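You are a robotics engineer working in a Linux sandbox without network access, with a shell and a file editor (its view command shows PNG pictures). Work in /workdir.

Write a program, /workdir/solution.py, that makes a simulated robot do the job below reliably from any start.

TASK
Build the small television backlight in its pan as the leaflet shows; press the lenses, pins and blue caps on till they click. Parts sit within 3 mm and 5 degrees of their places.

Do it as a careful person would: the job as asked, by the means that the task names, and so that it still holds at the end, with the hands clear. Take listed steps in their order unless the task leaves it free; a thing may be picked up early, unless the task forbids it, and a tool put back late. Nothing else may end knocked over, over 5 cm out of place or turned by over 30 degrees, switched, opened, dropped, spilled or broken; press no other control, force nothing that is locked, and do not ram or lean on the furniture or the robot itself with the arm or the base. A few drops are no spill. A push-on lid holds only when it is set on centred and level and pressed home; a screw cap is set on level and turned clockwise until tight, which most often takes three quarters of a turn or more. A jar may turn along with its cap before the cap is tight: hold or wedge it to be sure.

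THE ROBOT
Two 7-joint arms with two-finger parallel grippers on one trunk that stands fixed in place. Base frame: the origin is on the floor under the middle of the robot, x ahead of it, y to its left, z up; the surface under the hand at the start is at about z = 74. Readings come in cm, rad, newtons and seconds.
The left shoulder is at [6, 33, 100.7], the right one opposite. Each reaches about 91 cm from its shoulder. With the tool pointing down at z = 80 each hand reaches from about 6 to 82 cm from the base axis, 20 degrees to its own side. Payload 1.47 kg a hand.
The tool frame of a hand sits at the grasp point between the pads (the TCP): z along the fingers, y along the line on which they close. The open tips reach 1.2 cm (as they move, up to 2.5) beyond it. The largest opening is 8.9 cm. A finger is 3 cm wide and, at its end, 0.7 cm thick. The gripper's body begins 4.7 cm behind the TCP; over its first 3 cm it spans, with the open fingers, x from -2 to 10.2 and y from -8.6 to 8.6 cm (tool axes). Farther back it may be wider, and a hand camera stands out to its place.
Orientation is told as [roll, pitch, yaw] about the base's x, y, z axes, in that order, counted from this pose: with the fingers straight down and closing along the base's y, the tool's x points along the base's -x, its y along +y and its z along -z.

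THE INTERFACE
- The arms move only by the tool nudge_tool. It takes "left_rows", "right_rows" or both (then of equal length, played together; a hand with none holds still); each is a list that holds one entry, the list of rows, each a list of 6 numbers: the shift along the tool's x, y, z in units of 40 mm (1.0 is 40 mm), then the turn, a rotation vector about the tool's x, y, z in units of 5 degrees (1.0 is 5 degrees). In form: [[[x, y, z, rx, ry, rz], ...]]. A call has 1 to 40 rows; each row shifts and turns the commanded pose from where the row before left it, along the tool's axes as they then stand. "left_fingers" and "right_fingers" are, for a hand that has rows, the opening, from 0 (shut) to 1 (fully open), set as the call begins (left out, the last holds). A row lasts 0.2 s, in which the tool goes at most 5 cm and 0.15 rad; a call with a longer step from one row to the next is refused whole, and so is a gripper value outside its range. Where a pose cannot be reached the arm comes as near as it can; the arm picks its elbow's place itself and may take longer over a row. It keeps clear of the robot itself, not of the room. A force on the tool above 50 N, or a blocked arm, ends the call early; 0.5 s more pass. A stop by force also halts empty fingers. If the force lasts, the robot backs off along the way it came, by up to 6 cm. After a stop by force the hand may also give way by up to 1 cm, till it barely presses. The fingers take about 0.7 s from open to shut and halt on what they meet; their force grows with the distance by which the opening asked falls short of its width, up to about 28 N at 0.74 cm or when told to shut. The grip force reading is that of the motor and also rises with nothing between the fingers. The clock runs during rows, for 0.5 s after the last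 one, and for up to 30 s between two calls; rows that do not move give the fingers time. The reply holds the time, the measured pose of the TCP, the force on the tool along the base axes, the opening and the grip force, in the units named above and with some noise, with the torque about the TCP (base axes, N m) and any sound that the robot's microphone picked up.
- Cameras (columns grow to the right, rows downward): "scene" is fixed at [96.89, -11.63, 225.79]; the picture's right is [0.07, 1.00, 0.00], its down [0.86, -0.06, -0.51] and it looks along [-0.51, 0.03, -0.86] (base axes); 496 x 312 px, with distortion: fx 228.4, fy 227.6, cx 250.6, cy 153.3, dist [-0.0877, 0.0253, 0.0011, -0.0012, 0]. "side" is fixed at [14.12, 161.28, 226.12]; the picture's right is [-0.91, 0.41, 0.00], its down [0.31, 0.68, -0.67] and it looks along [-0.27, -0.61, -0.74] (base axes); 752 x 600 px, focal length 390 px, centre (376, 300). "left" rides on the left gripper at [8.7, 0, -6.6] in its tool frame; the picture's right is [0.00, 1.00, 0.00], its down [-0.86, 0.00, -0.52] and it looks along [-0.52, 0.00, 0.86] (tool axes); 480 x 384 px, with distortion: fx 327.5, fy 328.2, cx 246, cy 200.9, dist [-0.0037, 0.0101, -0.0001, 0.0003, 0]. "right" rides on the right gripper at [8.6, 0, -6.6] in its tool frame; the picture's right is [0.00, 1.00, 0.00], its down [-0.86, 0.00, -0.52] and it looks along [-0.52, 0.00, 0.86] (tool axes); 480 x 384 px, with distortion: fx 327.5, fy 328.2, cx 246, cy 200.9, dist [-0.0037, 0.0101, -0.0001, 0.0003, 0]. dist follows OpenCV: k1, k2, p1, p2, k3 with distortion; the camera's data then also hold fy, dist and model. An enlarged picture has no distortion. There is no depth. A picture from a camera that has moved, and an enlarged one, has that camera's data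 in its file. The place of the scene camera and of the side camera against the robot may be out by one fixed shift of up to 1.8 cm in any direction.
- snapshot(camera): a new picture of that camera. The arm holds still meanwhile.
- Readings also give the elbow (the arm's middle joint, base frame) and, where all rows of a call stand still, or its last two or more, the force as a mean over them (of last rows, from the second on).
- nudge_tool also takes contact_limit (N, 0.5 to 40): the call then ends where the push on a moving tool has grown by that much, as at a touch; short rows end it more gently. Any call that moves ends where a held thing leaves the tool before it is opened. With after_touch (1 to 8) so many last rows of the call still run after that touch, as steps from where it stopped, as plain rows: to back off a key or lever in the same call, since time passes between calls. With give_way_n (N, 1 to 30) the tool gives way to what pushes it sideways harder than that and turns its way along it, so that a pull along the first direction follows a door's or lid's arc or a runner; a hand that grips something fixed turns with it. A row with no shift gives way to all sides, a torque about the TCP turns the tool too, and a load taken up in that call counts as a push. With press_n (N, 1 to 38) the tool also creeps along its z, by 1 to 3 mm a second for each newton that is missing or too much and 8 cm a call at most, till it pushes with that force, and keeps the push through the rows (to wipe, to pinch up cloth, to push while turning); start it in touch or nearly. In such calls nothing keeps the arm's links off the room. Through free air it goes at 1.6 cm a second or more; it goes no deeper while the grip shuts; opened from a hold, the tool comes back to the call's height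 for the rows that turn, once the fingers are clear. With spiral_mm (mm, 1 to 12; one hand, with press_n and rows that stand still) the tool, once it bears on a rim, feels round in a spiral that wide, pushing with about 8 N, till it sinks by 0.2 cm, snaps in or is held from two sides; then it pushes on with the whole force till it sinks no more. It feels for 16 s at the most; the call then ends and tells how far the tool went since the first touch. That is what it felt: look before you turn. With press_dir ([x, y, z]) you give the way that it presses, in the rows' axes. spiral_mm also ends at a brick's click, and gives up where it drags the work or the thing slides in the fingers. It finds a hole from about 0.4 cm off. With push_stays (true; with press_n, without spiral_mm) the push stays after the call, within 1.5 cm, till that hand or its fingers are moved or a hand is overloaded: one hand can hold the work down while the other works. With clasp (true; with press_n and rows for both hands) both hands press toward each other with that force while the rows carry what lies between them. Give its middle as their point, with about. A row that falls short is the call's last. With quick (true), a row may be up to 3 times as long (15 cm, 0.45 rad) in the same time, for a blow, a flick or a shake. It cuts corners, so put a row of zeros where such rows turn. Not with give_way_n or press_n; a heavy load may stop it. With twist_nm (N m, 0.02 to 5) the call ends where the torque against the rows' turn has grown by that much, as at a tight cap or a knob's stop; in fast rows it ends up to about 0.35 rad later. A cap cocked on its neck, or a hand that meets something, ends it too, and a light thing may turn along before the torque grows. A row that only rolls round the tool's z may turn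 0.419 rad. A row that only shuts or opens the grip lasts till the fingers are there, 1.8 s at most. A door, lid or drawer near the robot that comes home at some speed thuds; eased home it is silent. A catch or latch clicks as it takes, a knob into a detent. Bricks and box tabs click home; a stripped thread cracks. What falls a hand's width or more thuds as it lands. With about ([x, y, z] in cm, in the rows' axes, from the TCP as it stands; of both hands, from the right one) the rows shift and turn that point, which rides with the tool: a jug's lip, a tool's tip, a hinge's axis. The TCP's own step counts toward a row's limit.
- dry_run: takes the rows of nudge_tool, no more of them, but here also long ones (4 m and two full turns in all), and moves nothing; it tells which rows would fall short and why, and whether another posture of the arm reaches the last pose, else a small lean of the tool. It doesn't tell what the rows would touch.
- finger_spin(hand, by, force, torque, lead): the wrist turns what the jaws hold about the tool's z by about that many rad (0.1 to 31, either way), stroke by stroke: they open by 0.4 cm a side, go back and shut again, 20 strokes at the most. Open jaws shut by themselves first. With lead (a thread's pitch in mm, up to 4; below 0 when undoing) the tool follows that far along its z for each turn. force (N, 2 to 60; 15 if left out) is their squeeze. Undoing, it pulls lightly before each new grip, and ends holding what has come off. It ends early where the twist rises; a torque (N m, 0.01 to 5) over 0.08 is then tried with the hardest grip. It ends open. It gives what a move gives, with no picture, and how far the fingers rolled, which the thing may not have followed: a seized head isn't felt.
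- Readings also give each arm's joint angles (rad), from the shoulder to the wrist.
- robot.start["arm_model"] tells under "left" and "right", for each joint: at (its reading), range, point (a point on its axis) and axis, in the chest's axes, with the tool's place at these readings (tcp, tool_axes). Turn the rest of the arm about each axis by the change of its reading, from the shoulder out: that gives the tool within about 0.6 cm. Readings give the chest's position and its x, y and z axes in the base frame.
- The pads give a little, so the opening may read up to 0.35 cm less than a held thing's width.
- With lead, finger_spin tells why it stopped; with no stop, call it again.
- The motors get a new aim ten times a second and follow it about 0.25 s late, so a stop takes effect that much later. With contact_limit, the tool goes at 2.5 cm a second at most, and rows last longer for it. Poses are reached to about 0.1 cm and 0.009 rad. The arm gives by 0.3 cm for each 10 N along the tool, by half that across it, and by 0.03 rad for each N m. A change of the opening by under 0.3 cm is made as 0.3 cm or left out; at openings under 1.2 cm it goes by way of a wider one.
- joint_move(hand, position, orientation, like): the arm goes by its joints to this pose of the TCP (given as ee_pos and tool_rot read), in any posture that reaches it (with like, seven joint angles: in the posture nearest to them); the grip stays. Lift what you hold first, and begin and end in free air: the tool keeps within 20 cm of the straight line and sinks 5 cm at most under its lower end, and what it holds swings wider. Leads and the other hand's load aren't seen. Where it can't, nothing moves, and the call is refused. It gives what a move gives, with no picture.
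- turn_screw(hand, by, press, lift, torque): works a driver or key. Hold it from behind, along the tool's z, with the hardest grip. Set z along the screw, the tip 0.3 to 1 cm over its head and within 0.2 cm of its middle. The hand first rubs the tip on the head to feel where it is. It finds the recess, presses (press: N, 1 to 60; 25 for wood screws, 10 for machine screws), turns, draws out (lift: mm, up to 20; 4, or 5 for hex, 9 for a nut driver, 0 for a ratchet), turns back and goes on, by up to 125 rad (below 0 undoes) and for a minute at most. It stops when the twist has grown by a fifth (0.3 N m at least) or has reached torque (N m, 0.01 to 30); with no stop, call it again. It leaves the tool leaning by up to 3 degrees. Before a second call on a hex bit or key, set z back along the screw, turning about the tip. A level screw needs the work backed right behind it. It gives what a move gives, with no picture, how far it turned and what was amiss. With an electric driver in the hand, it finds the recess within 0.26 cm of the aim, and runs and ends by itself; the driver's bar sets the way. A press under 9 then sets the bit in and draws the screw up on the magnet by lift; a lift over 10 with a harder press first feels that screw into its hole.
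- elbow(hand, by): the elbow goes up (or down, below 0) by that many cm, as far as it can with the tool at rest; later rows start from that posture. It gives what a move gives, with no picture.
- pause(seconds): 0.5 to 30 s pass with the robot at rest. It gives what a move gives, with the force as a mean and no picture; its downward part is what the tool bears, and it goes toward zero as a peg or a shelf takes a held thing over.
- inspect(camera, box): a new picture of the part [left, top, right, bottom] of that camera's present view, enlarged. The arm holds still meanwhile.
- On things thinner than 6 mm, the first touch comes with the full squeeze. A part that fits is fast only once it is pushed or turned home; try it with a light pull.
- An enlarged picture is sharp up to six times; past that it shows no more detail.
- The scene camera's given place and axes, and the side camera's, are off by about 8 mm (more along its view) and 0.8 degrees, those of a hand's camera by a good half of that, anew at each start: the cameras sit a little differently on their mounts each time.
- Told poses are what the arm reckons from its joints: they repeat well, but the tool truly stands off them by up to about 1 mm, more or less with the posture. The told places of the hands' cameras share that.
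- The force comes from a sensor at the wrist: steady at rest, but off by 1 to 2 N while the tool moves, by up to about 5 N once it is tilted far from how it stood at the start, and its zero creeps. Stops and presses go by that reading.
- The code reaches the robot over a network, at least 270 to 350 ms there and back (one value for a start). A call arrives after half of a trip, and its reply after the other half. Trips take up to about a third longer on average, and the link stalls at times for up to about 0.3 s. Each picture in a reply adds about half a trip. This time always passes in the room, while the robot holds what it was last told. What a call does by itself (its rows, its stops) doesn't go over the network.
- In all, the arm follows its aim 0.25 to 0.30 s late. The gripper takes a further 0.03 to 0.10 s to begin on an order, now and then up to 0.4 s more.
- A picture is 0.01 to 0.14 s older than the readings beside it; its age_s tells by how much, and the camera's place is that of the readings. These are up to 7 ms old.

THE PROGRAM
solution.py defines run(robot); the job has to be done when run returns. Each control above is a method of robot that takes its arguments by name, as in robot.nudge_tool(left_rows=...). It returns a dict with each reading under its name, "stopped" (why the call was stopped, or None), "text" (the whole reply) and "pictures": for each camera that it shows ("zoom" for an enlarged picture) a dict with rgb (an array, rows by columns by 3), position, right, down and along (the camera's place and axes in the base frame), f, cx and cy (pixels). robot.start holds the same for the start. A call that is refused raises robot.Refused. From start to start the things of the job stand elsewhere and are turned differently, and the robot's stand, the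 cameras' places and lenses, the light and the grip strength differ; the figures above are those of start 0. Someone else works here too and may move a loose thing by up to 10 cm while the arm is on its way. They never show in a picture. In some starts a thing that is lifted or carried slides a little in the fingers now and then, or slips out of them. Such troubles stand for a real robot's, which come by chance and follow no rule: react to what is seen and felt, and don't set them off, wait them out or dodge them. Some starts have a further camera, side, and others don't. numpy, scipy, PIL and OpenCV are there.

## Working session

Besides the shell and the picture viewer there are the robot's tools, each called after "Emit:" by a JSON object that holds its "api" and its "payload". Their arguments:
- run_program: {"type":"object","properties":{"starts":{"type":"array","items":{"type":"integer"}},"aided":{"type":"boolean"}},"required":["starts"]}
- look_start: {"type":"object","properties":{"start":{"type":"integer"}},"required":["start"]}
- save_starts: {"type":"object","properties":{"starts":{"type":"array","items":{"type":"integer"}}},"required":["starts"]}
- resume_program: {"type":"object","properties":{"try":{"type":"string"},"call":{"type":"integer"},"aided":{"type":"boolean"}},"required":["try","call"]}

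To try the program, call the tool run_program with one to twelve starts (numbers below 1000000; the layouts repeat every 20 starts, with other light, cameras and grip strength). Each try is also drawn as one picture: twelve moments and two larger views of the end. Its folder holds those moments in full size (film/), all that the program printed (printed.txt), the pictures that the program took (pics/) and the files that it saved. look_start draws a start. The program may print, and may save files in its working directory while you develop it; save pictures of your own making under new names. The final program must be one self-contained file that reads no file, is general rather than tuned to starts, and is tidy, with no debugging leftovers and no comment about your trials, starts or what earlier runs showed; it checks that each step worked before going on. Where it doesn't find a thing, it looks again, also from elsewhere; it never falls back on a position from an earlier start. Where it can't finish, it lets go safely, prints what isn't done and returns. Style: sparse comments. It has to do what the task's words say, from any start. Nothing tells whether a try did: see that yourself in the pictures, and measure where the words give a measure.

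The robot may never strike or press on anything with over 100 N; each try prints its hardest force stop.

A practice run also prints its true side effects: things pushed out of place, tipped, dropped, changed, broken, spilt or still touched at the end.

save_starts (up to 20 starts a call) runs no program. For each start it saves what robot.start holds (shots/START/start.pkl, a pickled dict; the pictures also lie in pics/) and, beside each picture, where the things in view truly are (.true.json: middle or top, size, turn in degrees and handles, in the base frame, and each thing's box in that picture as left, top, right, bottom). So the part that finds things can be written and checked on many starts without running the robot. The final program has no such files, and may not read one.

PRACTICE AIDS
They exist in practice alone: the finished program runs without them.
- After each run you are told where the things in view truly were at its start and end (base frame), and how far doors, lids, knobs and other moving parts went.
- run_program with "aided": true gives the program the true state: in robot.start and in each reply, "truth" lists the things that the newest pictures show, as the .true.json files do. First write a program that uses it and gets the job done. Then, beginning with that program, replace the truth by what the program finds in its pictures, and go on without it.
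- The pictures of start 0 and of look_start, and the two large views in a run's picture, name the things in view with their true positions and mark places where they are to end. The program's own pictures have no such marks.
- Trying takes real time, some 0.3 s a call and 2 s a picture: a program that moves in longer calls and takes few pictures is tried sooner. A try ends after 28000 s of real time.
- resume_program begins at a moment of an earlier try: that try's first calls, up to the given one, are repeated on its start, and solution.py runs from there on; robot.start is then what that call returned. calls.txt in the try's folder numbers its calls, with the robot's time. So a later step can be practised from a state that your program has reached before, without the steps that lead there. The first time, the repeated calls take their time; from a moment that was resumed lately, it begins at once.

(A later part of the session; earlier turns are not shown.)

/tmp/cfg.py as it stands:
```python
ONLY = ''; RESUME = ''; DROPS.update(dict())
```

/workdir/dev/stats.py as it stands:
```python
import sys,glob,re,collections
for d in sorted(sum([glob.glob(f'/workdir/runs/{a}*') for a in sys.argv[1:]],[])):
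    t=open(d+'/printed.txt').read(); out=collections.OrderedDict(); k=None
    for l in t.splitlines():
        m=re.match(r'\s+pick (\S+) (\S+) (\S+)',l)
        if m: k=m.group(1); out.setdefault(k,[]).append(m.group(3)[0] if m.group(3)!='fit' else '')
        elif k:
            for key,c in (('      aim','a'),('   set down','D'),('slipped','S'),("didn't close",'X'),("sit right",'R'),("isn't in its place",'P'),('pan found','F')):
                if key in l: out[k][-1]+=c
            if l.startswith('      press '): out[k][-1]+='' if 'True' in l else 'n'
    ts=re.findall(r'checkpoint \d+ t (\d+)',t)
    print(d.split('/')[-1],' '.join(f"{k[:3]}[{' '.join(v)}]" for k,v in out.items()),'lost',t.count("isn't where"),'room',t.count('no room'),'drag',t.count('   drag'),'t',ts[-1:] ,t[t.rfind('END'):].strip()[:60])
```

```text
truly, at the end (base frame, cm): small backlight pan middle [69.4, -13.2, 76.3], turned -92.0 degrees; short light strip middle [69.6, -6.8, 74.9], turned -92.0 degrees; short light strip middle [69.4, -13.2, 74.9], turned 89.0 degrees; short light strip middle [69.2, -19.6, 74.9], turned 88.0 degrees; small white reflector middle [69.5, -13.3, 75.7], turned -92.0 degrees; small diffuser middle [69.5, -13.2, 76.9], turned 88.0 degrees; black panel frame middle [69.5, -13.2, 77.4], turned -92.0 degrees; round lens middle [66.7, -13.1, 75.3], turned -102.0 degrees; round lens middle [72.1, -13.2, 75.3], turned -82.0 degrees; round lens middle [72.3, -6.8, 75.3], turned -81.0 degrees; support pin middle [69.5, -10.0, 75.6], turned -129.0 degrees; blue push cap middle [76.3, -2.8, 78.5], turned 119.0 degrees; blue push cap middle [75.7, -24.0, 78.5], turned 124.0 degrees; blue push cap middle [62.5, -23.6, 78.5], turned -147.0 degrees; silver tuner middle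 [56.6, -63.1, 74.8], turned -90.0 degrees; white tray middle [64.6, 57.5, 75.2], turned -90.0 degrees
truly, parts that move: white spares box inner wall turns from 90 (shut) to 0 (open) degrees: 0 at the start, 0 to 0 on the way, 0 at the end; white spares box right front ear turns from 90 (shut) to 0 (open) degrees: -0 at the start, -0 to -0 on the way, -0 at the end; white spares box wall top turns from 90 (shut) to 0 (open) degrees: -0 at the start, -0 to -0 on the way, -0 at the end; white spares box front wall turns from 90 (shut) to 0 (open) degrees: -0 at the start, -0 to -0 on the way, -0 at the end; white spares box left front ear turns from 90 (shut) to 0 (open) degrees: -0 at the start, -0 to -0 on the way, -0 at the end
                                                                                                                                                                                                                                                                                                                                                                                                                                                                                                                                                                                                                                                                                                                                                                                                                                                                                                                                                                                                                                                                                                                                                                                                                                                                                                                                                                                                                                                                                                                                                                                                                                                                                                                        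                                                                                                                                                                                                                                                                                                                                                                                                                                                                                                                                                                                                                                                                                                                                                                                                                                                                     END {}

start 150: the program ran to its end; ended at 1297 s after 675 calls; force stops 0; side effects: none; picture: runs/040_start150/film.png
truly, at the start (base frame, cm): small backlight pan middle [73.0, -12.3, 76.3], turned -86.0 degrees; short light strip middle [51.9, -33.3, 74.7], turned 122.0 degrees; short light strip middle [49.6, -24.9, 74.8], turned -109.0 degrees; short light strip middle [59.5, -44.0, 75.1], turned 171.0 degrees; small white reflector middle [77.9, 24.5, 74.9], turned -130.0 degrees; small diffuser middle [77.5, -40.9, 76.1], turned -89.0 degrees; black panel frame middle [54.2, -37.2, 74.4], turned -92.0 degrees; round lens middle [54.6, 25.4, 75.8], turned -84.0 degrees; round lens middle [55.0, 21.5, 75.8], turned -84.0 degrees; round lens middle [55.4, 17.5, 75.8], turned -84.0 degrees; round lens middle [59.6, 25.9, 75.8], turned -84.0 degrees; round lens middle [60.0, 22.0, 75.8], turned -84.0 degrees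; round lens middle [60.4, 18.0, 75.8], turned -84.0 degrees; support pin middle [76.7, 5.0, 74.5], turned 87.0 degrees; support pin middle [50.6, 13.3, 74.5], turned -52.0 degrees; blue push cap middle [67.3, 6.4, 74.6], turned -123.0 degrees
truly, at the end (base frame, cm): small backlight pan middle [72.3, -12.0, 76.3], turned -86.0 degrees; short light strip middle [71.9, -5.6, 74.9], turned 94.0 degrees; short light strip middle [72.8, -18.4, 74.9], turned -86.0 degrees; short light strip middle [72.3, -12.0, 74.9], turned -86.0 degrees; small white reflector middle [72.2, -12.0, 75.7], turned -86.0 degrees; small diffuser middle [72.3, -12.0, 76.9], turned 94.0 degrees; black panel frame middle [72.3, -12.0, 77.4], turned 94.0 degrees; blue push cap middle [78.1, -1.0, 78.5], turned -68.0 degrees; silver tuner middle [56.6, -63.1, 74.8], turned -90.0 degrees; white tray middle [64.6, 57.5, 75.2], turned -90.0 degrees; black loudspeaker middle [65.6, -62.5, 74.9], turned -92.0 degrees; orange lens pack middle [74.6, -62.5, 75.0], turned -95.0 degrees; white spares box inner wall middle [67.1, -73.7, 74.1], turned to 0.0 degrees (shut 90.0, open 0.0); white spares box right front ear middle [56.0, -79.1, 74.1], turned to -0.0 degrees (shut 90.0, open 0.0); white spares box wall top middle [67.1, -76.4, 74.1], turned to -0.0 degrees (shut 90.0, open 0.0); white spares box front wall middle [67.1, -79.2, 74.1], turned to -0.0 degrees (shut 90.0, open 0.0)
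truly, parts that move: white spares box right front ear turns from 90 (shut) to 0 (open) degrees: -0 at the start, -0 to -0 on the way, -0 at the end; white spares box inner wall turns from 90 (shut) to 0 (open) degrees: 0 at the start, 0 to 0 on the way, 0 at the end; white spares box wall top turns from 90 (shut) to 0 (open) degrees: -0 at the start, -0 to -0 on the way, -0 at the end; white spares box front wall turns from 90 (shut) to 0 (open) degrees: -0 at the start, -0 to -0 on the way, -0 at the end
                                                                                                                                                                                                                                                                                                                                                                                                                                                                                                                                                                                                                                                                                                                                                                                                                                                                                                                                                                                                                                                                                                                                                                                                                                                                                                                                                                                                                                                                                                                                                                                                                                                                                                                                                                                                                                                                                                                                                              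                                                                                                                                                                                                                                                                                                                                                                                                                                                                                                                                                                                                                               END {}

start 153: the program ran to its end; ended at 620 s after 334 calls; force stops 0; side effects: none; picture: runs/040_start153/film.png
truly, at the start (base frame, cm): small backlight pan middle [74.8, -17.7, 76.3], turned -93.0 degrees; short light strip middle [52.2, 12.9, 74.2], turned -179.0 degrees; short light strip middle [59.8, -19.1, 75.0], turned 176.0 degrees; short light strip middle [63.9, -40.0, 75.1], turned -132.0 degrees; small white reflector middle [78.8, 17.4, 74.9], turned -91.0 degrees; small diffuser middle [80.2, -45.4, 76.1], turned -94.0 degrees; black panel frame middle [61.9, -50.5, 74.4], turned 90.0 degrees; round lens middle [58.6, 19.5, 75.8], turned -90.0 degrees; round lens middle [58.6, 15.5, 75.8], turned -90.0 degrees; round lens middle [58.6, 11.5, 75.8], turned -90.0 degrees; round lens middle [63.6, 19.5, 75.8], turned -90.0 degrees; round lens middle [63.6, 15.5, 75.8], turned -90.0 degrees; round lens middle [63.6, 11.5, 75.8], turned -90.0 degrees; support pin middle [72.3, 22.2, 74.5], turned 33.0 degrees; support pin middle [69.3, 15.4, 74.5], turned 110.0 degrees; blue push cap middle [63.4, -27.3, 74.6], turned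 -155.0 degrees
truly, at the end (base frame, cm): small backlight pan middle [74.8, -17.5, 76.3], turned -93.0 degrees; short light strip middle [74.5, -23.9, 75.0], turned 87.0 degrees; short light strip middle [74.5, -25.2, 74.7], turned 87.0 degrees; short light strip middle [74.8, -17.5, 74.9], turned -93.0 degrees; small white reflector middle [78.8, 17.4, 74.9], turned -91.0 degrees; small diffuser middle [80.2, -45.4, 76.1], turned -94.0 degrees; black panel frame middle [61.9, -50.5, 74.4], turned 90.0 degrees; support pin middle [72.3, 22.2, 74.5], turned 33.0 degrees; support pin middle [69.3, 15.4, 74.5], turned 110.0 degrees; blue push cap middle [63.4, -27.3, 74.6], turned -155.0 degrees; blue push cap middle [80.4, 3.2, 74.6], turned -110.0 degrees; blue push cap middle [86.8, -7.1, 74.6], turned -100.0 degrees; strip rest middle [59.8, -14.0, 74.8], turned -89.0 degrees; white tray middle [69.6, 52.5, 75.2], turned -90.0 degrees; leaflet middle [101.2, -17.4, 87.3], turned -89.0 degrees; peg board middle [61.1, 9.5, 74.8], turned -90.0 degrees
truly, parts that move: white spares box right front ear turns from 90 (shut) to 0 (open) degrees: -0 at the start, -0 to -0 on the way, -0 at the end; white spares box inner wall turns from 90 (shut) to 0 (open) degrees: 0 at the start, 0 to 0 on the way, 0 at the end; white spares box wall top turns from 90 (shut) to 0 (open) degrees: -0 at the start, -0 to -0 on the way, -0 at the end; white spares box front wall turns from 90 (shut) to 0 (open) degrees: -0 at the start, -0 to -0 on the way, -0 at the end
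                                                                                                                                                                                                                                                                                                                                                                                                                                                                                                                                                                                                                                                                                                                                                                                                                                                                                                                                                                                                                                                                                                                                                                                                                                                                                                                                                                                                                                                                                                                                                                                                                                                                                                                                                                                                                                                                                                                                                                                                                                                                                                                                                                                                                                                                                                                                                                                                                                                                                                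         END {'strip': 2, 'lens': 6, 'reflector': 1, 'pin': 2, 'diffuser': 1, 'frame': 1, 'cap': 4}

start 155: the program ran to its end; ended at 1144 s after 622 calls; force stops 0; side effects: none; picture: runs/040_start155/film.png
truly, at the start (base frame, cm): small backlight pan middle [65.1, -6.0, 76.3], turned -90.0 degrees; short light strip middle [57.7, 27.1, 74.6], turned -174.0 degrees; short light strip middle [45.1, -11.5, 75.4], turned -164.0 degrees; short light strip middle [55.6, -27.5, 74.2], turned -76.0 degrees; small white reflector middle [75.1, 23.5, 74.9], turned -92.0 degrees; small diffuser middle [75.7, -35.5, 76.1], turned -80.0 degrees; black panel frame middle [55.1, -32.1, 74.4], turned 90.0 degrees; round lens middle [49.2, 30.9, 75.8], turned -89.0 degrees; round lens middle [49.2, 26.9, 75.8], turned -89.0 degrees; round lens middle [49.3, 22.9, 75.8], turned -89.0 degrees; round lens middle [54.2, 31.0, 75.8], turned -89.0 degrees; round lens middle [54.2, 27.0, 75.8], turned -89.0 degrees; round lens middle [54.3, 23.0, 75.8], turned -89.0 degrees; support pin middle [69.4, 10.3, 74.5], turned 72.0 degrees; support pin middle [45.9, 6.4, 74.5], turned 10.0 degrees; blue push cap middle [73.2, 11.0, 74.6], turned 165.0 degrees
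truly, at the end (base frame, cm): small backlight pan middle [65.4, -6.0, 76.3], turned -89.0 degrees; short light strip middle [65.4, -6.0, 74.9], turned -89.0 degrees; short light strip middle [65.3, 0.4, 74.9], turned -89.0 degrees; short light strip middle [65.5, -12.4, 74.9], turned -89.0 degrees; small white reflector middle [65.5, -6.1, 75.7], turned -89.0 degrees; small diffuser middle [65.5, -6.0, 76.9], turned 91.0 degrees; black panel frame middle [65.4, -6.0, 77.4], turned 91.0 degrees; blue push cap middle [59.0, -16.7, 78.5], turned 143.0 degrees; blue push cap middle [72.2, -16.4, 78.5], turned -74.0 degrees; silver tuner middle [51.6, -58.1, 74.8], turned -90.0 degrees; black loudspeaker middle [60.6, -57.5, 74.9], turned -92.0 degrees; white tray middle [59.6, 62.5, 75.2], turned -90.0 degrees; white spares box inner wall middle [62.1, -68.7, 74.1], turned to 0.0 degrees (shut 90.0, open 0.0); orange lens pack middle [69.6, -57.5, 75.0], turned -95.0 degrees; white spares box wall top middle [62.1, -71.4, 74.1], turned to -0.0 degrees (shut 90.0, open 0.0); white spares box right front ear middle [51.0, -74.1, 74.1], turned to -0.0 degrees (shut 90.0, open 0.0)
truly, parts that move: white spares box inner wall turns from 90 (shut) to 0 (open) degrees: 0 at the start, 0 to 0 on the way, 0 at the end; white spares box left front ear turns from 90 (shut) to 0 (open) degrees: -0 at the start, -0 to -0 on the way, -0 at the end; white spares box wall top turns from 90 (shut) to 0 (open) degrees: -0 at the start, -0 to -0 on the way, -0 at the end; white spares box right front ear turns from 90 (shut) to 0 (open) degrees: -0 at the start, -0 to -0 on the way, -0 at the end; white spares box front wall turns from 90 (shut) to 0 (open) degrees: -0 at the start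, -0 to -0 on the way, -0 at the end
                                                                                                                                                                                                                                                                                                                                                                                                                                                                                                                                                                                                                                                                                                                                                                                                                                                                                                                                                                                                                                                                                                                                                                                                                                                                                                                                                                                                                                                                                                                                                                                                                                                                                                                                                                                                                                                                                                                                                                                                                                                                                                                                                                                                                                                                                                                                                                                                                                                           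                                                                                                                                  END {}

start 158: the program ran to its end; ended at 1054 s after 556 calls; force stops 0; side effects: none; picture: runs/040_start158/film.png
truly, at the start (base frame, cm): small backlight pan middle [69.7, -11.9, 76.3], turned -91.0 degrees; short light strip middle [47.9, -21.8, 74.2], turned 79.0 degrees; short light strip middle [54.9, -20.0, 75.5], turned -172.0 degrees; short light strip middle [46.4, -1.7, 74.2], turned 170.0 degrees; small white reflector middle [75.0, 9.1, 74.9], turned -2.0 degrees; small diffuser middle [75.1, -42.5, 76.1], turned -96.0 degrees; black panel frame middle [57.1, -43.3, 74.4], turned 108.0 degrees; round lens middle [53.6, 24.5, 75.8], turned -90.0 degrees; round lens middle [53.6, 20.5, 75.8], turned -90.0 degrees; round lens middle [53.6, 16.5, 75.8], turned -90.0 degrees; round lens middle [58.6, 24.5, 75.8], turned -90.0 degrees; round lens middle [58.6, 20.5, 75.8], turned -90.0 degrees; round lens middle [58.6, 16.5, 75.8], turned -90.0 degrees; support pin middle [54.2, 4.2, 75.3], turned 24.0 degrees; support pin middle [47.7, 30.7, 74.5], turned 113.0 degrees; blue push cap middle [47.8, 7.6, 74.6], turned -28.0 degrees
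truly, at the end (base frame, cm): small backlight pan middle [69.2, -11.7, 76.3], turned -90.0 degrees; short light strip middle [69.2, -11.7, 74.9], turned 90.0 degrees; short light strip middle [69.2, -5.3, 74.9], turned -90.0 degrees; short light strip middle [69.2, -18.2, 74.9], turned 90.0 degrees; small white reflector middle [69.2, -11.8, 75.7], turned -90.0 degrees; small diffuser middle [69.3, -11.8, 76.9], turned 90.0 degrees; black panel frame middle [69.2, -11.8, 77.4], turned -90.0 degrees; blue push cap middle [75.8, -22.3, 78.5], turned 75.0 degrees; blue push cap middle [62.6, -22.4, 78.5], turned 99.0 degrees; silver tuner middle [56.6, -63.1, 74.8], turned -90.0 degrees; white tray middle [64.6, 57.5, 75.2], turned -90.0 degrees; black loudspeaker middle [65.6, -62.5, 74.9], turned -92.0 degrees; white spares box inner wall middle [67.1, -73.7, 74.1], turned to 0.0 degrees (shut 90.0, open 0.0); white spares box right front ear middle [56.0, -79.1, 74.1], turned to -0.0 degrees (shut 90.0, open 0.0); white spares box wall top middle [67.1, -76.4, 74.1], turned to -0.0 degrees (shut 90.0, open 0.0); white spares box front wall middle [67.1, -79.2, 74.1], turned to -0.0 degrees (shut 90.0, open 0.0)
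truly, parts that move: white spares box left side turns from 90 (shut) to 0 (open) degrees: 0 at the start, 0 to 0 on the way, 0 at the end; white spares box right side turns from 90 (shut) to 0 (open) degrees: 0 at the start, 0 to 0 on the way, 0 at the end; white spares box inner wall turns from 90 (shut) to 0 (open) degrees: 0 at the start, 0 to 0 on the way, 0 at the end; white spares box right front ear turns from 90 (shut) to 0 (open) degrees: -0 at the start, -0 to -0 on the way, -0 at the end; white spares box wall top turns from 90 (shut) to 0 (open) degrees: -0 at the start, -0 to -0 on the way, -0 at the end; white spares box front wall turns from 90 (shut) to 0 (open) degrees: -0 at the start, -0 to -0 on the way, -0 at the end
                                                                                                                                                                                                                                                                                                                                                                                                                                                                                                                                                                                                                                                                                                                                                                                                                                                                                                                                                                                                                                                                                                                                                                                                                                                                                                                                                                                                                                                                                                                                                                                                                                                                                                                 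                                                                                                                                                                                                                                                                                                                                                                                                                                                                                                                                                                                                                                                                                                                                                                                                                                                                            END {}

start 159: the program ran to its end; ended at 1300 s after 653 calls; force stops 0; side effects: none; picture: runs/040_start159/film.png
truly, at the start (base frame, cm): small backlight pan middle [68.3, -26.9, 76.3], turned 86.0 degrees; short light strip middle [45.3, -56.5, 75.1], turned -173.0 degrees; short light strip middle [68.5, -10.2, 75.3], turned 63.0 degrees; short light strip middle [50.5, -53.1, 74.7], turned -80.0 degrees; small white reflector middle [65.7, -2.5, 74.9], turned -88.0 degrees; small diffuser middle [75.4, -57.3, 76.1], turned -108.0 degrees; black panel frame middle [53.1, -57.4, 74.4], turned -81.0 degrees; round lens middle [48.6, 9.5, 75.8], turned -90.0 degrees; round lens middle [48.6, 5.5, 75.8], turned -90.0 degrees; round lens middle [48.6, 1.5, 75.8], turned -90.0 degrees; round lens middle [53.6, 9.5, 75.8], turned -90.0 degrees; round lens middle [53.6, 5.5, 75.8], turned -90.0 degrees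; round lens middle [53.6, 1.5, 75.8], turned -90.0 degrees; support pin middle [52.0, -15.1, 74.5], turned 166.0 degrees; support pin middle [40.8, -11.8, 74.5], turned -166.0 degrees; blue push cap middle [48.6, -10.5, 75.4], turned -44.0 degrees
truly, at the end (base frame, cm): small backlight pan middle [67.6, -26.7, 76.3], turned 84.0 degrees; short light strip middle [67.6, -26.8, 74.9], turned 84.0 degrees; small white reflector middle [67.5, -26.8, 75.7], turned -96.0 degrees; small diffuser middle [67.7, -26.8, 76.9], turned -96.0 degrees; black panel frame middle [67.6, -26.8, 77.4], turned 84.0 degrees; blue push cap middle [62.2, -15.5, 78.5], turned -141.0 degrees; white tray middle [59.6, 42.5, 75.2], turned -90.0 degrees; silver tuner middle [51.6, -78.1, 74.8], turned -90.0 degrees; black loudspeaker middle [60.6, -77.5, 74.9], turned -92.0 degrees; plate rest middle [75.4, -57.3, 75.0], turned -108.0 degrees; orange lens pack middle [69.6, -77.5, 75.0], turned -95.0 degrees; white spares box inner wall middle [62.1, -88.7, 74.1], turned to 0.0 degrees (shut 90.0, open 0.0); strip rest middle [49.3, -26.0, 74.8], turned -90.0 degrees; white spares box wall top middle [62.1, -91.4, 74.1], turned to -0.0 degrees (shut 90.0, open 0.0); white spares box right front ear middle [51.0, -94.1, 74.1], turned to -0.0 degrees (shut 90.0, open 0.0); white spares box front wall middle [62.1, -94.2, 74.1], turned to -0.0 degrees (shut 90.0, open 0.0)
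truly, parts that move: white spares box inner wall turns from 90 (shut) to 0 (open) degrees: 0 at the start, 0 to 0 on the way, 0 at the end; white spares box wall top turns from 90 (shut) to 0 (open) degrees: -0 at the start, -0 to -0 on the way, -0 at the end; white spares box left front ear turns from 90 (shut) to 0 (open) degrees: -0 at the start, -0 to -0 on the way, -0 at the end; white spares box right front ear turns from 90 (shut) to 0 (open) degrees: -0 at the start, -0 to -0 on the way, -0 at the end; white spares box front wall turns from 90 (shut) to 0 (open) degrees: -0 at the start, -0 to -0 on the way, -0 at the end
                                                                                                                                                                                                                                                                                                                                                                                                                                                                                                                                                                                                                                                                                                                                                                                                                                                                                                                                                                                                                                                                                                                                                                                                                                                                                                                                                                                                                                                                                                                                                                                                                                                                                                                                                                                                                               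                                                                                                                                                                                                                                                                                                                                                                                                                                                                                                                                                                                                                                                                                                                                                              END {}

start 162: the program ran to its end; ended at 2053 s after 990 calls; force stops 0; side effects: none; picture: runs/040_start162/film.png
truly, at the start (base frame, cm): small backlight pan middle [70.1, -6.0, 76.3], turned -90.0 degrees; short light strip middle [54.2, -15.1, 75.0], turned 32.0 degrees; short light strip middle [80.0, -9.1, 74.2], turned -176.0 degrees; short light strip middle [53.3, -35.3, 74.8], turned 91.0 degrees; small white reflector middle [76.6, 32.4, 74.9], turned 87.0 degrees; small diffuser middle [77.9, -37.3, 76.1], turned -83.0 degrees; black panel frame middle [56.5, -36.4, 74.4], turned -93.0 degrees; round lens middle [53.6, 29.5, 75.8], turned -90.0 degrees; round lens middle [53.6, 25.5, 75.8], turned -90.0 degrees; round lens middle [53.6, 21.5, 75.8], turned -90.0 degrees; round lens middle [58.6, 29.5, 75.8], turned -90.0 degrees; round lens middle [58.6, 25.5, 75.8], turned -90.0 degrees; round lens middle [58.6, 21.5, 75.8], turned -90.0 degrees; support pin middle [47.0, 1.2, 74.5], turned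 104.0 degrees; blue push cap middle [78.4, 10.2, 74.6], turned -131.0 degrees; blue push cap middle [48.6, 18.2, 74.6], turned 135.0 degrees
truly, at the end (base frame, cm): small backlight pan middle [69.6, -6.3, 76.3], turned -90.0 degrees; short light strip middle [69.6, -6.3, 74.9], turned 90.0 degrees; short light strip middle [69.6, 0.1, 74.9], turned 90.0 degrees; short light strip middle [69.6, -12.7, 74.9], turned 90.0 degrees; small white reflector middle [69.6, -6.3, 75.7], turned 90.0 degrees; small diffuser middle [69.7, -6.3, 76.9], turned 90.0 degrees; black panel frame middle [69.7, -6.3, 77.4], turned 90.0 degrees; blue push cap middle [76.3, 4.3, 78.5], turned -153.0 degrees; blue push cap middle [76.1, -16.9, 78.5], turned 101.0 degrees; blue push cap middle [63.1, 4.4, 78.5], turned 22.0 degrees; silver tuner middle [56.6, -58.1, 74.8], turned -90.0 degrees; black loudspeaker middle [65.6, -57.5, 74.9], turned -92.0 degrees; white tray middle [64.6, 62.5, 75.2], turned -90.0 degrees; white spares box right front ear middle [56.0, -74.1, 74.1], turned to -0.0 degrees (shut 90.0, open 0.0); white spares box inner wall middle [67.1, -68.7, 74.1], turned to 0.0 degrees (shut 90.0, open 0.0); white spares box wall top middle [67.1, -71.4, 74.1], turned to -0.0 degrees (shut 90.0, open 0.0)
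truly, parts that move: white spares box inner wall turns from 90 (shut) to 0 (open) degrees: 0 at the start, 0 to 0 on the way, 0 at the end; white spares box right front ear turns from 90 (shut) to 0 (open) degrees: -0 at the start, -0 to -0 on the way, -0 at the end; white spares box wall top turns from 90 (shut) to 0 (open) degrees: -0 at the start, -0 to -0 on the way, -0 at the end
                                                                                                                                                                                                                                                                                                                                                                                                                                                                                                                                                                                                                                                                                                                                                                                                                                                                                                                                                                                                                                                                                                                                                                                                                                                                                                                                                                                                                                                                                                                                                                                                                                                                                                                                                                                                                                                                                                                                                                                                                                                                                         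                                                                                                                                                                                                                                                                                                                                                                                                                                                                                                    END {}

start 171: the program ran to its end; ended at 1289 s after 668 calls; force stops 0; side effects: none; picture: runs/040_start171/film.png
truly, at the start (base frame, cm): small backlight pan middle [66.1, -11.5, 76.3], turned -91.0 degrees; short light strip middle [58.6, 4.1, 74.8], turned -75.0 degrees; short light strip middle [73.7, 8.4, 75.2], turned 48.0 degrees; short light strip middle [58.6, 5.5, 74.8], turned -77.0 degrees; small white reflector middle [71.2, 17.0, 74.9], turned -2.0 degrees; small diffuser middle [70.2, -40.1, 76.1], turned -96.0 degrees; black panel frame middle [50.0, -41.7, 74.4], turned -96.0 degrees; support pin middle [81.3, -4.4, 74.5], turned -63.0 degrees; blue push cap middle [52.4, -24.7, 74.6], turned -118.0 degrees; strip rest middle [49.3, -11.0, 74.8], turned -90.0 degrees; white tray middle [59.6, 57.5, 75.2], turned -90.0 degrees; leaflet middle [94.0, -18.3, 87.3], turned -86.0 degrees; peg board middle [51.1, 14.5, 74.8], turned -90.0 degrees
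truly, at the end (base frame, cm): small backlight pan middle [65.6, -11.1, 76.3], turned -92.0 degrees; short light strip middle [65.5, -17.5, 74.9], turned -91.0 degrees; short light strip middle [65.8, -4.7, 74.9], turned 88.0 degrees; short light strip middle [65.6, -11.1, 74.9], turned -92.0 degrees; small white reflector middle [65.7, -11.1, 75.7], turned -92.0 degrees; small diffuser middle [65.6, -11.0, 76.9], turned 88.0 degrees; black panel frame middle [65.6, -11.0, 77.4], turned 88.0 degrees; blue push cap middle [58.7, -21.5, 78.5], turned 51.0 degrees; blue push cap middle [71.9, -21.9, 78.5], turned 179.0 degrees; white tray middle [59.6, 57.5, 75.2], turned -90.0 degrees; silver tuner middle [51.6, -63.1, 74.8], turned -90.0 degrees; black loudspeaker middle [60.6, -62.5, 74.9], turned -92.0 degrees; orange lens pack middle [69.6, -62.5, 75.0], turned -95.0 degrees; white spares box inner wall middle [62.1, -73.7, 74.1], turned to 0.0 degrees (shut 90.0, open 0.0); white spares box wall top middle [62.1, -76.4, 74.1], turned to -0.0 degrees (shut 90.0, open 0.0); white spares box right front ear middle [51.0, -79.1, 74.1], turned to -0.0 degrees (shut 90.0, open 0.0)
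truly, parts that move: white spares box inner wall turns from 90 (shut) to 0 (open) degrees: 0 at the start, 0 to 0 on the way, 0 at the end; white spares box right front ear turns from 90 (shut) to 0 (open) degrees: -0 at the start, -0 to -0 on the way, -0 at the end; white spares box wall top turns from 90 (shut) to 0 (open) degrees: -0 at the start, -0 to -0 on the way, -0 at the end; white spares box left front ear turns from 90 (shut) to 0 (open) degrees: -0 at the start, -0 to -0 on the way, -0 at the end; white spares box front wall turns from 90 (shut) to 0 (open) degrees: -0 at the start, -0 to -0 on the way, -0 at the end
                                                                                                                                                                                                                                                                                                                                                                                                                                                                                                                                                                                                                                                                                                                                                                                                                                                                                                                                                                                                                                                                                                                                                                                                                                                                                                                                                                                                                                                                                                                                                                                                                                                                                                                                                                                                                               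                                                                                                                                                                                                                                                                                                                                                                                                                                                                                                                                                                                                                                                                                                                                                              END {}
```

```bash
cd /workdir; python3 dev/stats.py 040; grep -v "^ *(pic" runs/040_start153/printed.txt | cut -c1-190 | head -150
```

```text
040_start144 str[a a sDS sD a] len[a a a a a a] ref[a] pin[sD tD a sD tD a] dif[a] fra[a] cap[a a a a] lost 3 room 3 drag 3 t ['1248'] END {}
040_start146 str[a a a] len[a a a a a a] ref[a] pin[sD tD tD a a] dif[a] fra[a] cap[a a a a] lost 1 room 0 drag 0 t ['990'] END {}
040_start149 str[a a a] fra[D S a] len[a a a a a a] ref[a] pin[sD sD tD a tD a] dif[a] cap[a a a a] lost 1 room 1 drag 0 t ['1122'] END {}
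040_start150 str[S tD a a S a] len[annan a a a a a] ref[a] pin[sD tD a sD tD a] dif[a] fra[aFaFaFa] cap[a a a a] lost 1 room 0 drag 0 t ['1293'] END {}
040_start153 str[a S aS S D aPFFF] lost 0 room 4 drag 0 t ['573'] END {'strip': 2, 'lens': 6, 'reflector': 1, 'pin': 2, 'diffu
040_start155 str[a a a] len[a annD a annann S a a a] ref[a] pin[tD tD tD a a] cap[D a a a a] dif[a] fra[aFa] lost 0 room 0 drag 0 t ['1139'] END {}
040_start158 str[D S a a a] len[a a a a a a] ref[a] pin[tD a sD tD a] dif[a] fra[a] cap[a a a a] lost 0 room 0 drag 0 t ['1049'] END {}
040_start159 str[a a a] len[a a a a a a] ref[a] pin[tD a tD sD tD a] dif[a] fra[a] cap[annD ann a a a a] lost 1 room 0 drag 0 t ['1296'] END {}
040_start162 str[S aRFF sD a S a DS a] len[annD a a a a a X tD annann tD tD a] ref[a] pin[tD a sD a] dif[a] fra[a] cap[a a a a] lost 6 room 10 drag 7 t ['2050'] END {}
040_start171 str[a a a] len[a a a a a a] ref[a] pin[sD tD a tD S sD tD a] dif[Fa] fra[a] cap[X annann a tD tD a a] lost 1 room 0 drag 0 t ['1286'] END {}
[('strip', [63.9, -40.0, 74.9]), ('strip', [59.8, -19.2, 74.8]), ('strip', [52.3, 12.6, 74.2]), ('pin', [69.2, 14.7, 74.7]), ('pin', [71.8, 21.8, 74.8]), ('cap', [63.4, -27.3, 75.1]), ('cap'
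## checkpoint 23 t 44 done 0
      strip 0.9 2 [ 63.94 -40.04  74.98] 0.3636487638816455
      level 0.89 [ 63.95 -40.04  74.95]
      grounded -0.0
   pick strip right fit 2.2 [ 60.9 -37.2  77.7] [-43.  29.   0.]
      short -0.12 False width 1.79 [-0.4  0.3  0.6]
      hold firm 0.86 [-0.06  0.03  0.  ] 0.94 loose 0.92 [-0.06  0.03 -0.08] [ 0.62 -0.31 -0.76]
      hold firm 0.66 [-0.   -0.02  0.  ] -0.21 loose 0.74 [-0.01 -0.02 -0.12] [-1.63 -0.67 -1.03]
      pan 0.93 [ 0.02 -0.    0.  ] -0.1 0.34
      aim [-3. 29.  0.] [-0.04 -0.   -0.1 ] [0.02 0.4  0.07]
      sway 0.05 [-0.3  1.5 -0.4]
      down 0.05 [ 0.   1.  -0.1]
      lit 2
      seated 0.63 pan 0.94 [[-0.02, -0.03, -0.18], [-0.02, -0.04, -0.17], [-0.04, -0.03, -0.17], [-0.04, -0.04, -0.16]]
## checkpoint 46 t 101 done 1
      strip 0.91 2 [ 59.84 -19.22  74.8 ] 1.5503628983276836
      level 0.88 [ 59.83 -19.21  74.84]
      grounded -0.02
   pick strip right fit 3.0 [ 59.7 -22.   77.6] [86. 22. -0.]
      short 0.03 True width 1.79 [-2.   0.1  3.2]
      hold firm 0.79 [0.07 0.11 0.  ] -1.49 loose 0.86 [ 0.07  0.1  -0.11] [ 0.79 -0.41  1.96]
      hold firm 0.68 [ 0.03 -0.01  0.  ] -0.24 loose 0.75 [-0.   -0.03 -0.15] [-1.46 -0.97 -0.41]
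      pan 0.91 [-0.01 -0.02  0.12] -0.01 0.17
         (nudge_tool 64: ['stopped in row 1 (right hand): the held thing left the tool; the commanded pose is now the measured one'])
strip: it slipped out of the fingers
   search strip [(array([ 74.5, -24. ,  74.9]), 0.72)]
## checkpoint 74 t 141 done 1
      strip 0.78 2 [ 74.52 -23.96  75.03] 10.303203717472753
      level 0.49 [ 74.51 -23.88  74.55]
      grounded -0.28
   pick strip right fit 2.4 [ 73.3 -23.5  77.7] [  5.  31. -12.]
      short -0.12 False width 1.79 [-0.5  1.3  0. ]
      hold firm 0.72 [-0.08 -0.04  0.  ] -0.67 loose 0.81 [-0.11 -0.06 -0.19] [ 3.95 -0.77  2.97]
      hold firm 0.79 [-0.   -0.01  0.  ] -0.02 loose 0.79 [-0.01  0.    0.01] [3.94 0.02 2.27]
      pan 0.90 [0.01 0.02 0.14] 0.01 0.14
      aim [ 1. 30. -6.] [-0.03  0.04  0.04] [0.07 0.25 0.18]
      sway 0.99 [-2.6 -1.9 10.5]
      down 1.09 [-0.1 -1.9  2.6]
      circled 1.08 [ 1.1 -1.7  0.3]
strip: it slipped out of the fingers
   search strip []
   search strip []
   search strip []
## checkpoint 161 t 306 done 1
      strip 0.9 2 [52.27 12.82 73.95] 0.9117022917050043
      level 0.88 [52.27 12.81 74.  ]
      grounded 0.0
   pick strip right fit 2.2 [52.3 10.7 76.8] [90. 29. -0.]
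      short 0.18 True width 1.76 [-0.7  0.1  2.4]
      hold firm 0.88 [-0.07  0.04  0.  ] 0.28 loose 0.90 [-0.07  0.04 -0.04] [ 0.37 -0.03 -0.11]
      hold firm 0.75 [-0. -0.  0.] 0.06 loose 0.78 [-0.   -0.   -0.08] [ 0.6  -0.72  0.25]
      pan 0.93 [0.02 0.2  0.14] -0.2 0.1
         (nudge_tool 179: ['stopped in row 8 (right hand): the held thing left the tool; the commanded pose is now the measured one'])
strip: it slipped out of the fingers
   search strip [(array([ 75.2, -11.9,  74.8]), 0.55)]
## checkpoint 189 t 361 done 1
      strip 0.82 2 [ 75.27 -11.96  74.89] 5.663670218402875
      level 0.55 [ 75.15 -11.88  74.55]
      grounded 0.01
   pick strip right fit 3.0 [ 73.4 -12.4  77.5] [ 4. 25.  6.]
      short -0.01 True width 1.79 [0.5 1.9 3.4]
      hold firm 0.68 [-0.13  0.05  0.  ] 0.19 loose 0.82 [-0.17  0.11 -0.17] [11.96 -1.42  4.61]
   set down [ 57.09 -31.35  76.78] [-15.    23.03 -13.66] 0.00011459665254114654
## checkpoint 207 t 402 done 1
      strip 0.94 2 [ 58.58 -32.73  74.06] 1.524876620310975
      level 0.9 [ 58.57 -32.72  74.  ]
      grounded 0.0
   pick strip right fit 2.9 [ 56.9 -32.1  76.7] [-20.  22.  -0.]
         (nudge_tool 216: ['stopped in row 3 (right hand): the held thing left the tool; the commanded pose is now the measured one'])
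      short 0.19 True width 1.76 [-0.3  0.7  0.2]
      hold firm 0.91 [-0.09  0.04  0.  ] 1.45 loose 0.92 [-0.1   0.04 -0.02] [ 0.93 -0.22 -1.2 ]
      hold firm 0.77 [-0.  0.  0.] -0.05 loose 0.79 [-0.01  0.01 -0.09] [-0.35 -0.81 -0.06]
      pan 0.88 [ 0.01 -0.03  0.13] -0.03 0.11
      aim [-4. 22. -0.] [ 0.32 -0.17  0.74] [-0.13 -0.34 -0.32]
      sway 1.49 [ 0.2  0.8 -0.3]
      down 0.26 [0.1 0.8 0.4]
      lit 0
      seated 0.33 pan 0.93 [[0.33, -0.09, -0.19], [0.33, -0.08, -0.19], [0.35, -0.09, -0.1], [0.35, -0.08, -0.1]]
strip: it isn't in its place
   search strip [(array([ 74.6, -25. ,  74.8]), 0.67), (array([ 75. , -23.6,  75.1]), 0.49)]
## checkpoint 240 t 448 done 1
      strip 0.78 2 [ 74.57 -25.08  74.76] 11.975712009500567
      level 0.49 [ 74.61 -25.11  74.3 ]
      grounded 0.16
strip: there is no room for the fingers
## checkpoint 244 t 457 done 1
      strip 0.8 2 [ 75.   -23.64  74.99] 35.76287478844776
      level 0.34 [ 75.01 -23.44  74.99]
      grounded 0.15
strip: there is no room for the fingers
## checkpoint 248 t 462 done 1
   pry right [ 72.86 -22.61  77.09] [88.48 21.96 -3.77] [ 0.42 -0.02  0.  ] -26
      on it [0.01 0.07 0.57] [ 0.6  1.7 -0.7]
      on it [0.03 0.06 0.49] [ 0.8  1.5 -0.8]
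      pan found 0.82 [-0.04 -0.02  0.13] 87.1105067535478
strip: it has been prised up
   search strip [(array([ 74.9, -23.7,  75.2]), 0.46)]
## checkpoint 275 t 509 done 1
      strip 0.78 2 [ 74.9  -23.71  74.96] 38.993939495473754
      level 0.37 [ 74.96 -23.81  74.3 ]
      grounded 0.06
strip: there is no room for the fingers
## checkpoint 279 t 520 done 1
   pry right [ 72.83 -22.58  77.09] [88.53 21.96 -3.77] [ 0.48 -0.02  0.  ] -26
      on it [0.03 0.09 0.48] [ 0.7  1.5 -0.9]
      on it [0.08 0.09 0.52] [ 0.6  1.8 -1.1]
      pan found 0.82 [ 0.01 -0.02  0.13] 87.13559017336439
strip: it has been prised up
   search strip [(array([ 74.6, -23.6,  74.9]), 0.48)]
## checkpoint 303 t 563 done 1
      strip 0.82 2 [ 74.65 -23.63  74.99] 36.12342842660874
      level 0.43 [ 74.65 -23.5   74.98]
      grounded 0.16
strip: there is no room for the fingers
## checkpoint 307 t 573 done 1
   pry right [ 72.84 -22.62  77.09] [88.57 21.96 -3.77] [ 0.75 -0.04  0.  ] -26
      on it [0.08 0.03 0.54] [ 0.4  1.4 -0.9]
      on it [ 0.04 -0.    0.53] [ 0.6  1.8 -0.7]
      pan found 0.82 [-0.02 -0.02  0.16] 87.14530359574664
strip: it has been prised up
   search strip [(array([ 74.5, -23.9,  74.9]), 0.68)]
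dev abort



                                                                                                                                                                                              
```

```bash
cd /workdir; ls; ls src; wc -l src/*; cat build.sh mk.sh; grep -n "DEV" src/*.py
```

```text
alltruth.txt
build.sh
dev
mk.sh
mont.py
out
pics
probe_base.py
runs
short.sh
shots
show.sh
solution.py
src
start0
tailx.sh
10_geometry.py
20_view.py
22_edges.py
24_parts.py
25_heights.py
26_survey.py
28_bench.py
30_hand.py
34_grasps.py
40_moves.py
42_measure.py
44_job.py
   114 src/10_geometry.py
    60 src/20_view.py
   186 src/22_edges.py
   124 src/24_parts.py
    84 src/25_heights.py
   349 src/26_survey.py
   129 src/28_bench.py
   275 src/30_hand.py
   493 src/34_grasps.py
   128 src/40_moves.py
   165 src/42_measure.py
   432 src/44_job.py
  2539 total
#!/bin/bash
# build.sh [extra files]: concatenates src/*.py (or only those below 40 when extras are given) into solution.py
cd /workdir
python3 - "$@" <<'PY'
import sys,glob
fs=sorted(glob.glob('src/*.py'))
out='\n\n\n'.join(open(f).read().strip('\n') for f in fs+sys.argv[1:])+'\n'
compile(out,'solution.py','exec'); open('solution.py','w').write(out); print(len(out.split('\n')),'lines')
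PY
#!/bin/bash
# mk.sh "only kinds" [resume state file] ["lens=2,pin=1,p=.4" injected drops] : dev build
cd /workdir; echo "ONLY = '$1'; RESUME = '$2'; DROPS.update(dict($3))" > /tmp/cfg.py; ./build.sh dev/p_dev.py /tmp/cfg.py ${@:4}
src/30_hand.py:199:        print("      pressed", self.force, self.at.p)  # DEV
src/40_moves.py:66:            print("      untangle", arm.joints)  # DEV
src/40_moves.py:69:            print("      fell short", arm.at.p - goal.p, arm.joints)  # DEV
src/40_moves.py:122:            print("   search", kind.name, [(t.pose.p.round(1), round(t.pose.score, 2)) for t in bench.all(kind)[known:]])  # DEV
src/42_measure.py:18:    print("      large", round(found.score, 2), found.p, angle(found.axis, UP))  # DEV
src/42_measure.py:47:    print("      round", round(found.score, 2), round(angle(found.axis, UP)), round(rested.score, 2), found(kind.middle), rested(kind.middle))  # DEV
src/42_measure.py:66:    print("      strip", round(found.score, 2), lit(views, found), found.p, angle(found.axis, UP))  # DEV
src/42_measure.py:69:        print("      back", round(found.score, 2), found.p, angle(found.axis, UP))  # DEV
src/42_measure.py:81:        print("      grounded", round(gaps[4], 2))  # DEV
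src/42_measure.py:92:    print("      level", round(best.score, 2), best.p)  # DEV
src/42_measure.py:143:    print("      hold firm %.2f" % firm.score, firm.p - start.p, round(wrap(firm.yaw - start.yaw), 2), "loose %.2f" % loose.score, view.tool.R @ (loose.p - hold.p), np.degrees(rotvec_of(loose.R @ hold.R.T)))  # DEV
src/42_measure.py:164:    print("      seat %.2f" % found.score, found.p - seat.p)  # DEV
src/44_job.py:37:            self.checkpoint()  # DEV
src/44_job.py:47:            isinstance(setback, Setback) or print(traceback.format_exc())  # DEV
src/44_job.py:116:        print("   drag", thing.kind.name, arm.side, tool.p, attitude(tool.R), steps[-1](thing.middle), round(steps[-1].yaw))  # DEV
src/44_job.py:121:        print("      on it", arm.at.p - tool.p, arm.force)  # DEV
src/44_job.py:134:        print("   pry", arm.side, tool.p, attitude(tool.R), way, round(steps[-1].yaw))  # DEV
src/44_job.py:141:            print("      on it", arm.at.p - tool.p, arm.force)  # DEV
src/44_job.py:149:        self.true_strip()  # DEV
src/44_job.py:151:        self.true_strip()  # DEV
src/44_job.py:154:        self.true_strip()  # DEV
src/44_job.py:207:        print("   pick", thing.kind.name, plan[1].side, plan[2].use, round(plan[0], 1), (thing.pose @ plan[2].pose).p.round(1), attitude((thing.pose @ plan[2].pose).R).round())  # DEV
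src/44_job.py:228:        print("      short %.2f %s width %.2f" % (short(), touched, arm.width), arm.force)  # DEV
src/44_job.py:250:                print("      draw out", way)  # DEV
src/44_job.py:272:            print("      pan %.2f" % pan.score, pan.p - bench.pan.pose.p, round(pan.yaw - bench.pan.pose.yaw, 2), round(angle(pan.axis, UP), 2))  # DEV
src/44_job.py:295:            print("      pan found %.2f" % pose.score, pose.p - bench.pan.pose.p, pose.yaw)  # DEV
src/44_job.py:307:        print("      aim", attitude(above.R).round(), arm.at(arm.hold.p) - above(arm.hold.p), np.degrees(rotvec_of(arm.at.R @ above.R.T)))  # DEV
src/44_job.py:312:            print("      down", round(height(), 2))  # DEV
src/44_job.py:317:                        print("      circled", round(height(), 2))  # DEV
src/44_job.py:319:                    print("      press", arm.clicked, arm.at(arm.hold.p) - target.p)  # DEV
src/44_job.py:323:            print("      sway", round(height(), 2), arm.force)  # DEV
src/44_job.py:325:        print("      down", round(height(), 2), arm.force)  # DEV
src/44_job.py:329:            print("      circled", round(height(), 2), arm.force)  # DEV
src/44_job.py:345:        print("      tamp", arm.clicked, arm.at.p - tool.p)  # DEV
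src/44_job.py:368:        print("      lit", lit([view], found))  # DEV
src/44_job.py:374:        print("      seated %.2f pan %.2f" % (found.score, getattr(pan, "score", 0)), misses.round(2).tolist())  # DEV
src/44_job.py:387:        print("   set down", tool.p, attitude(tool.R), angle((tool @ arm.hold).axis, UP))  # DEV
```

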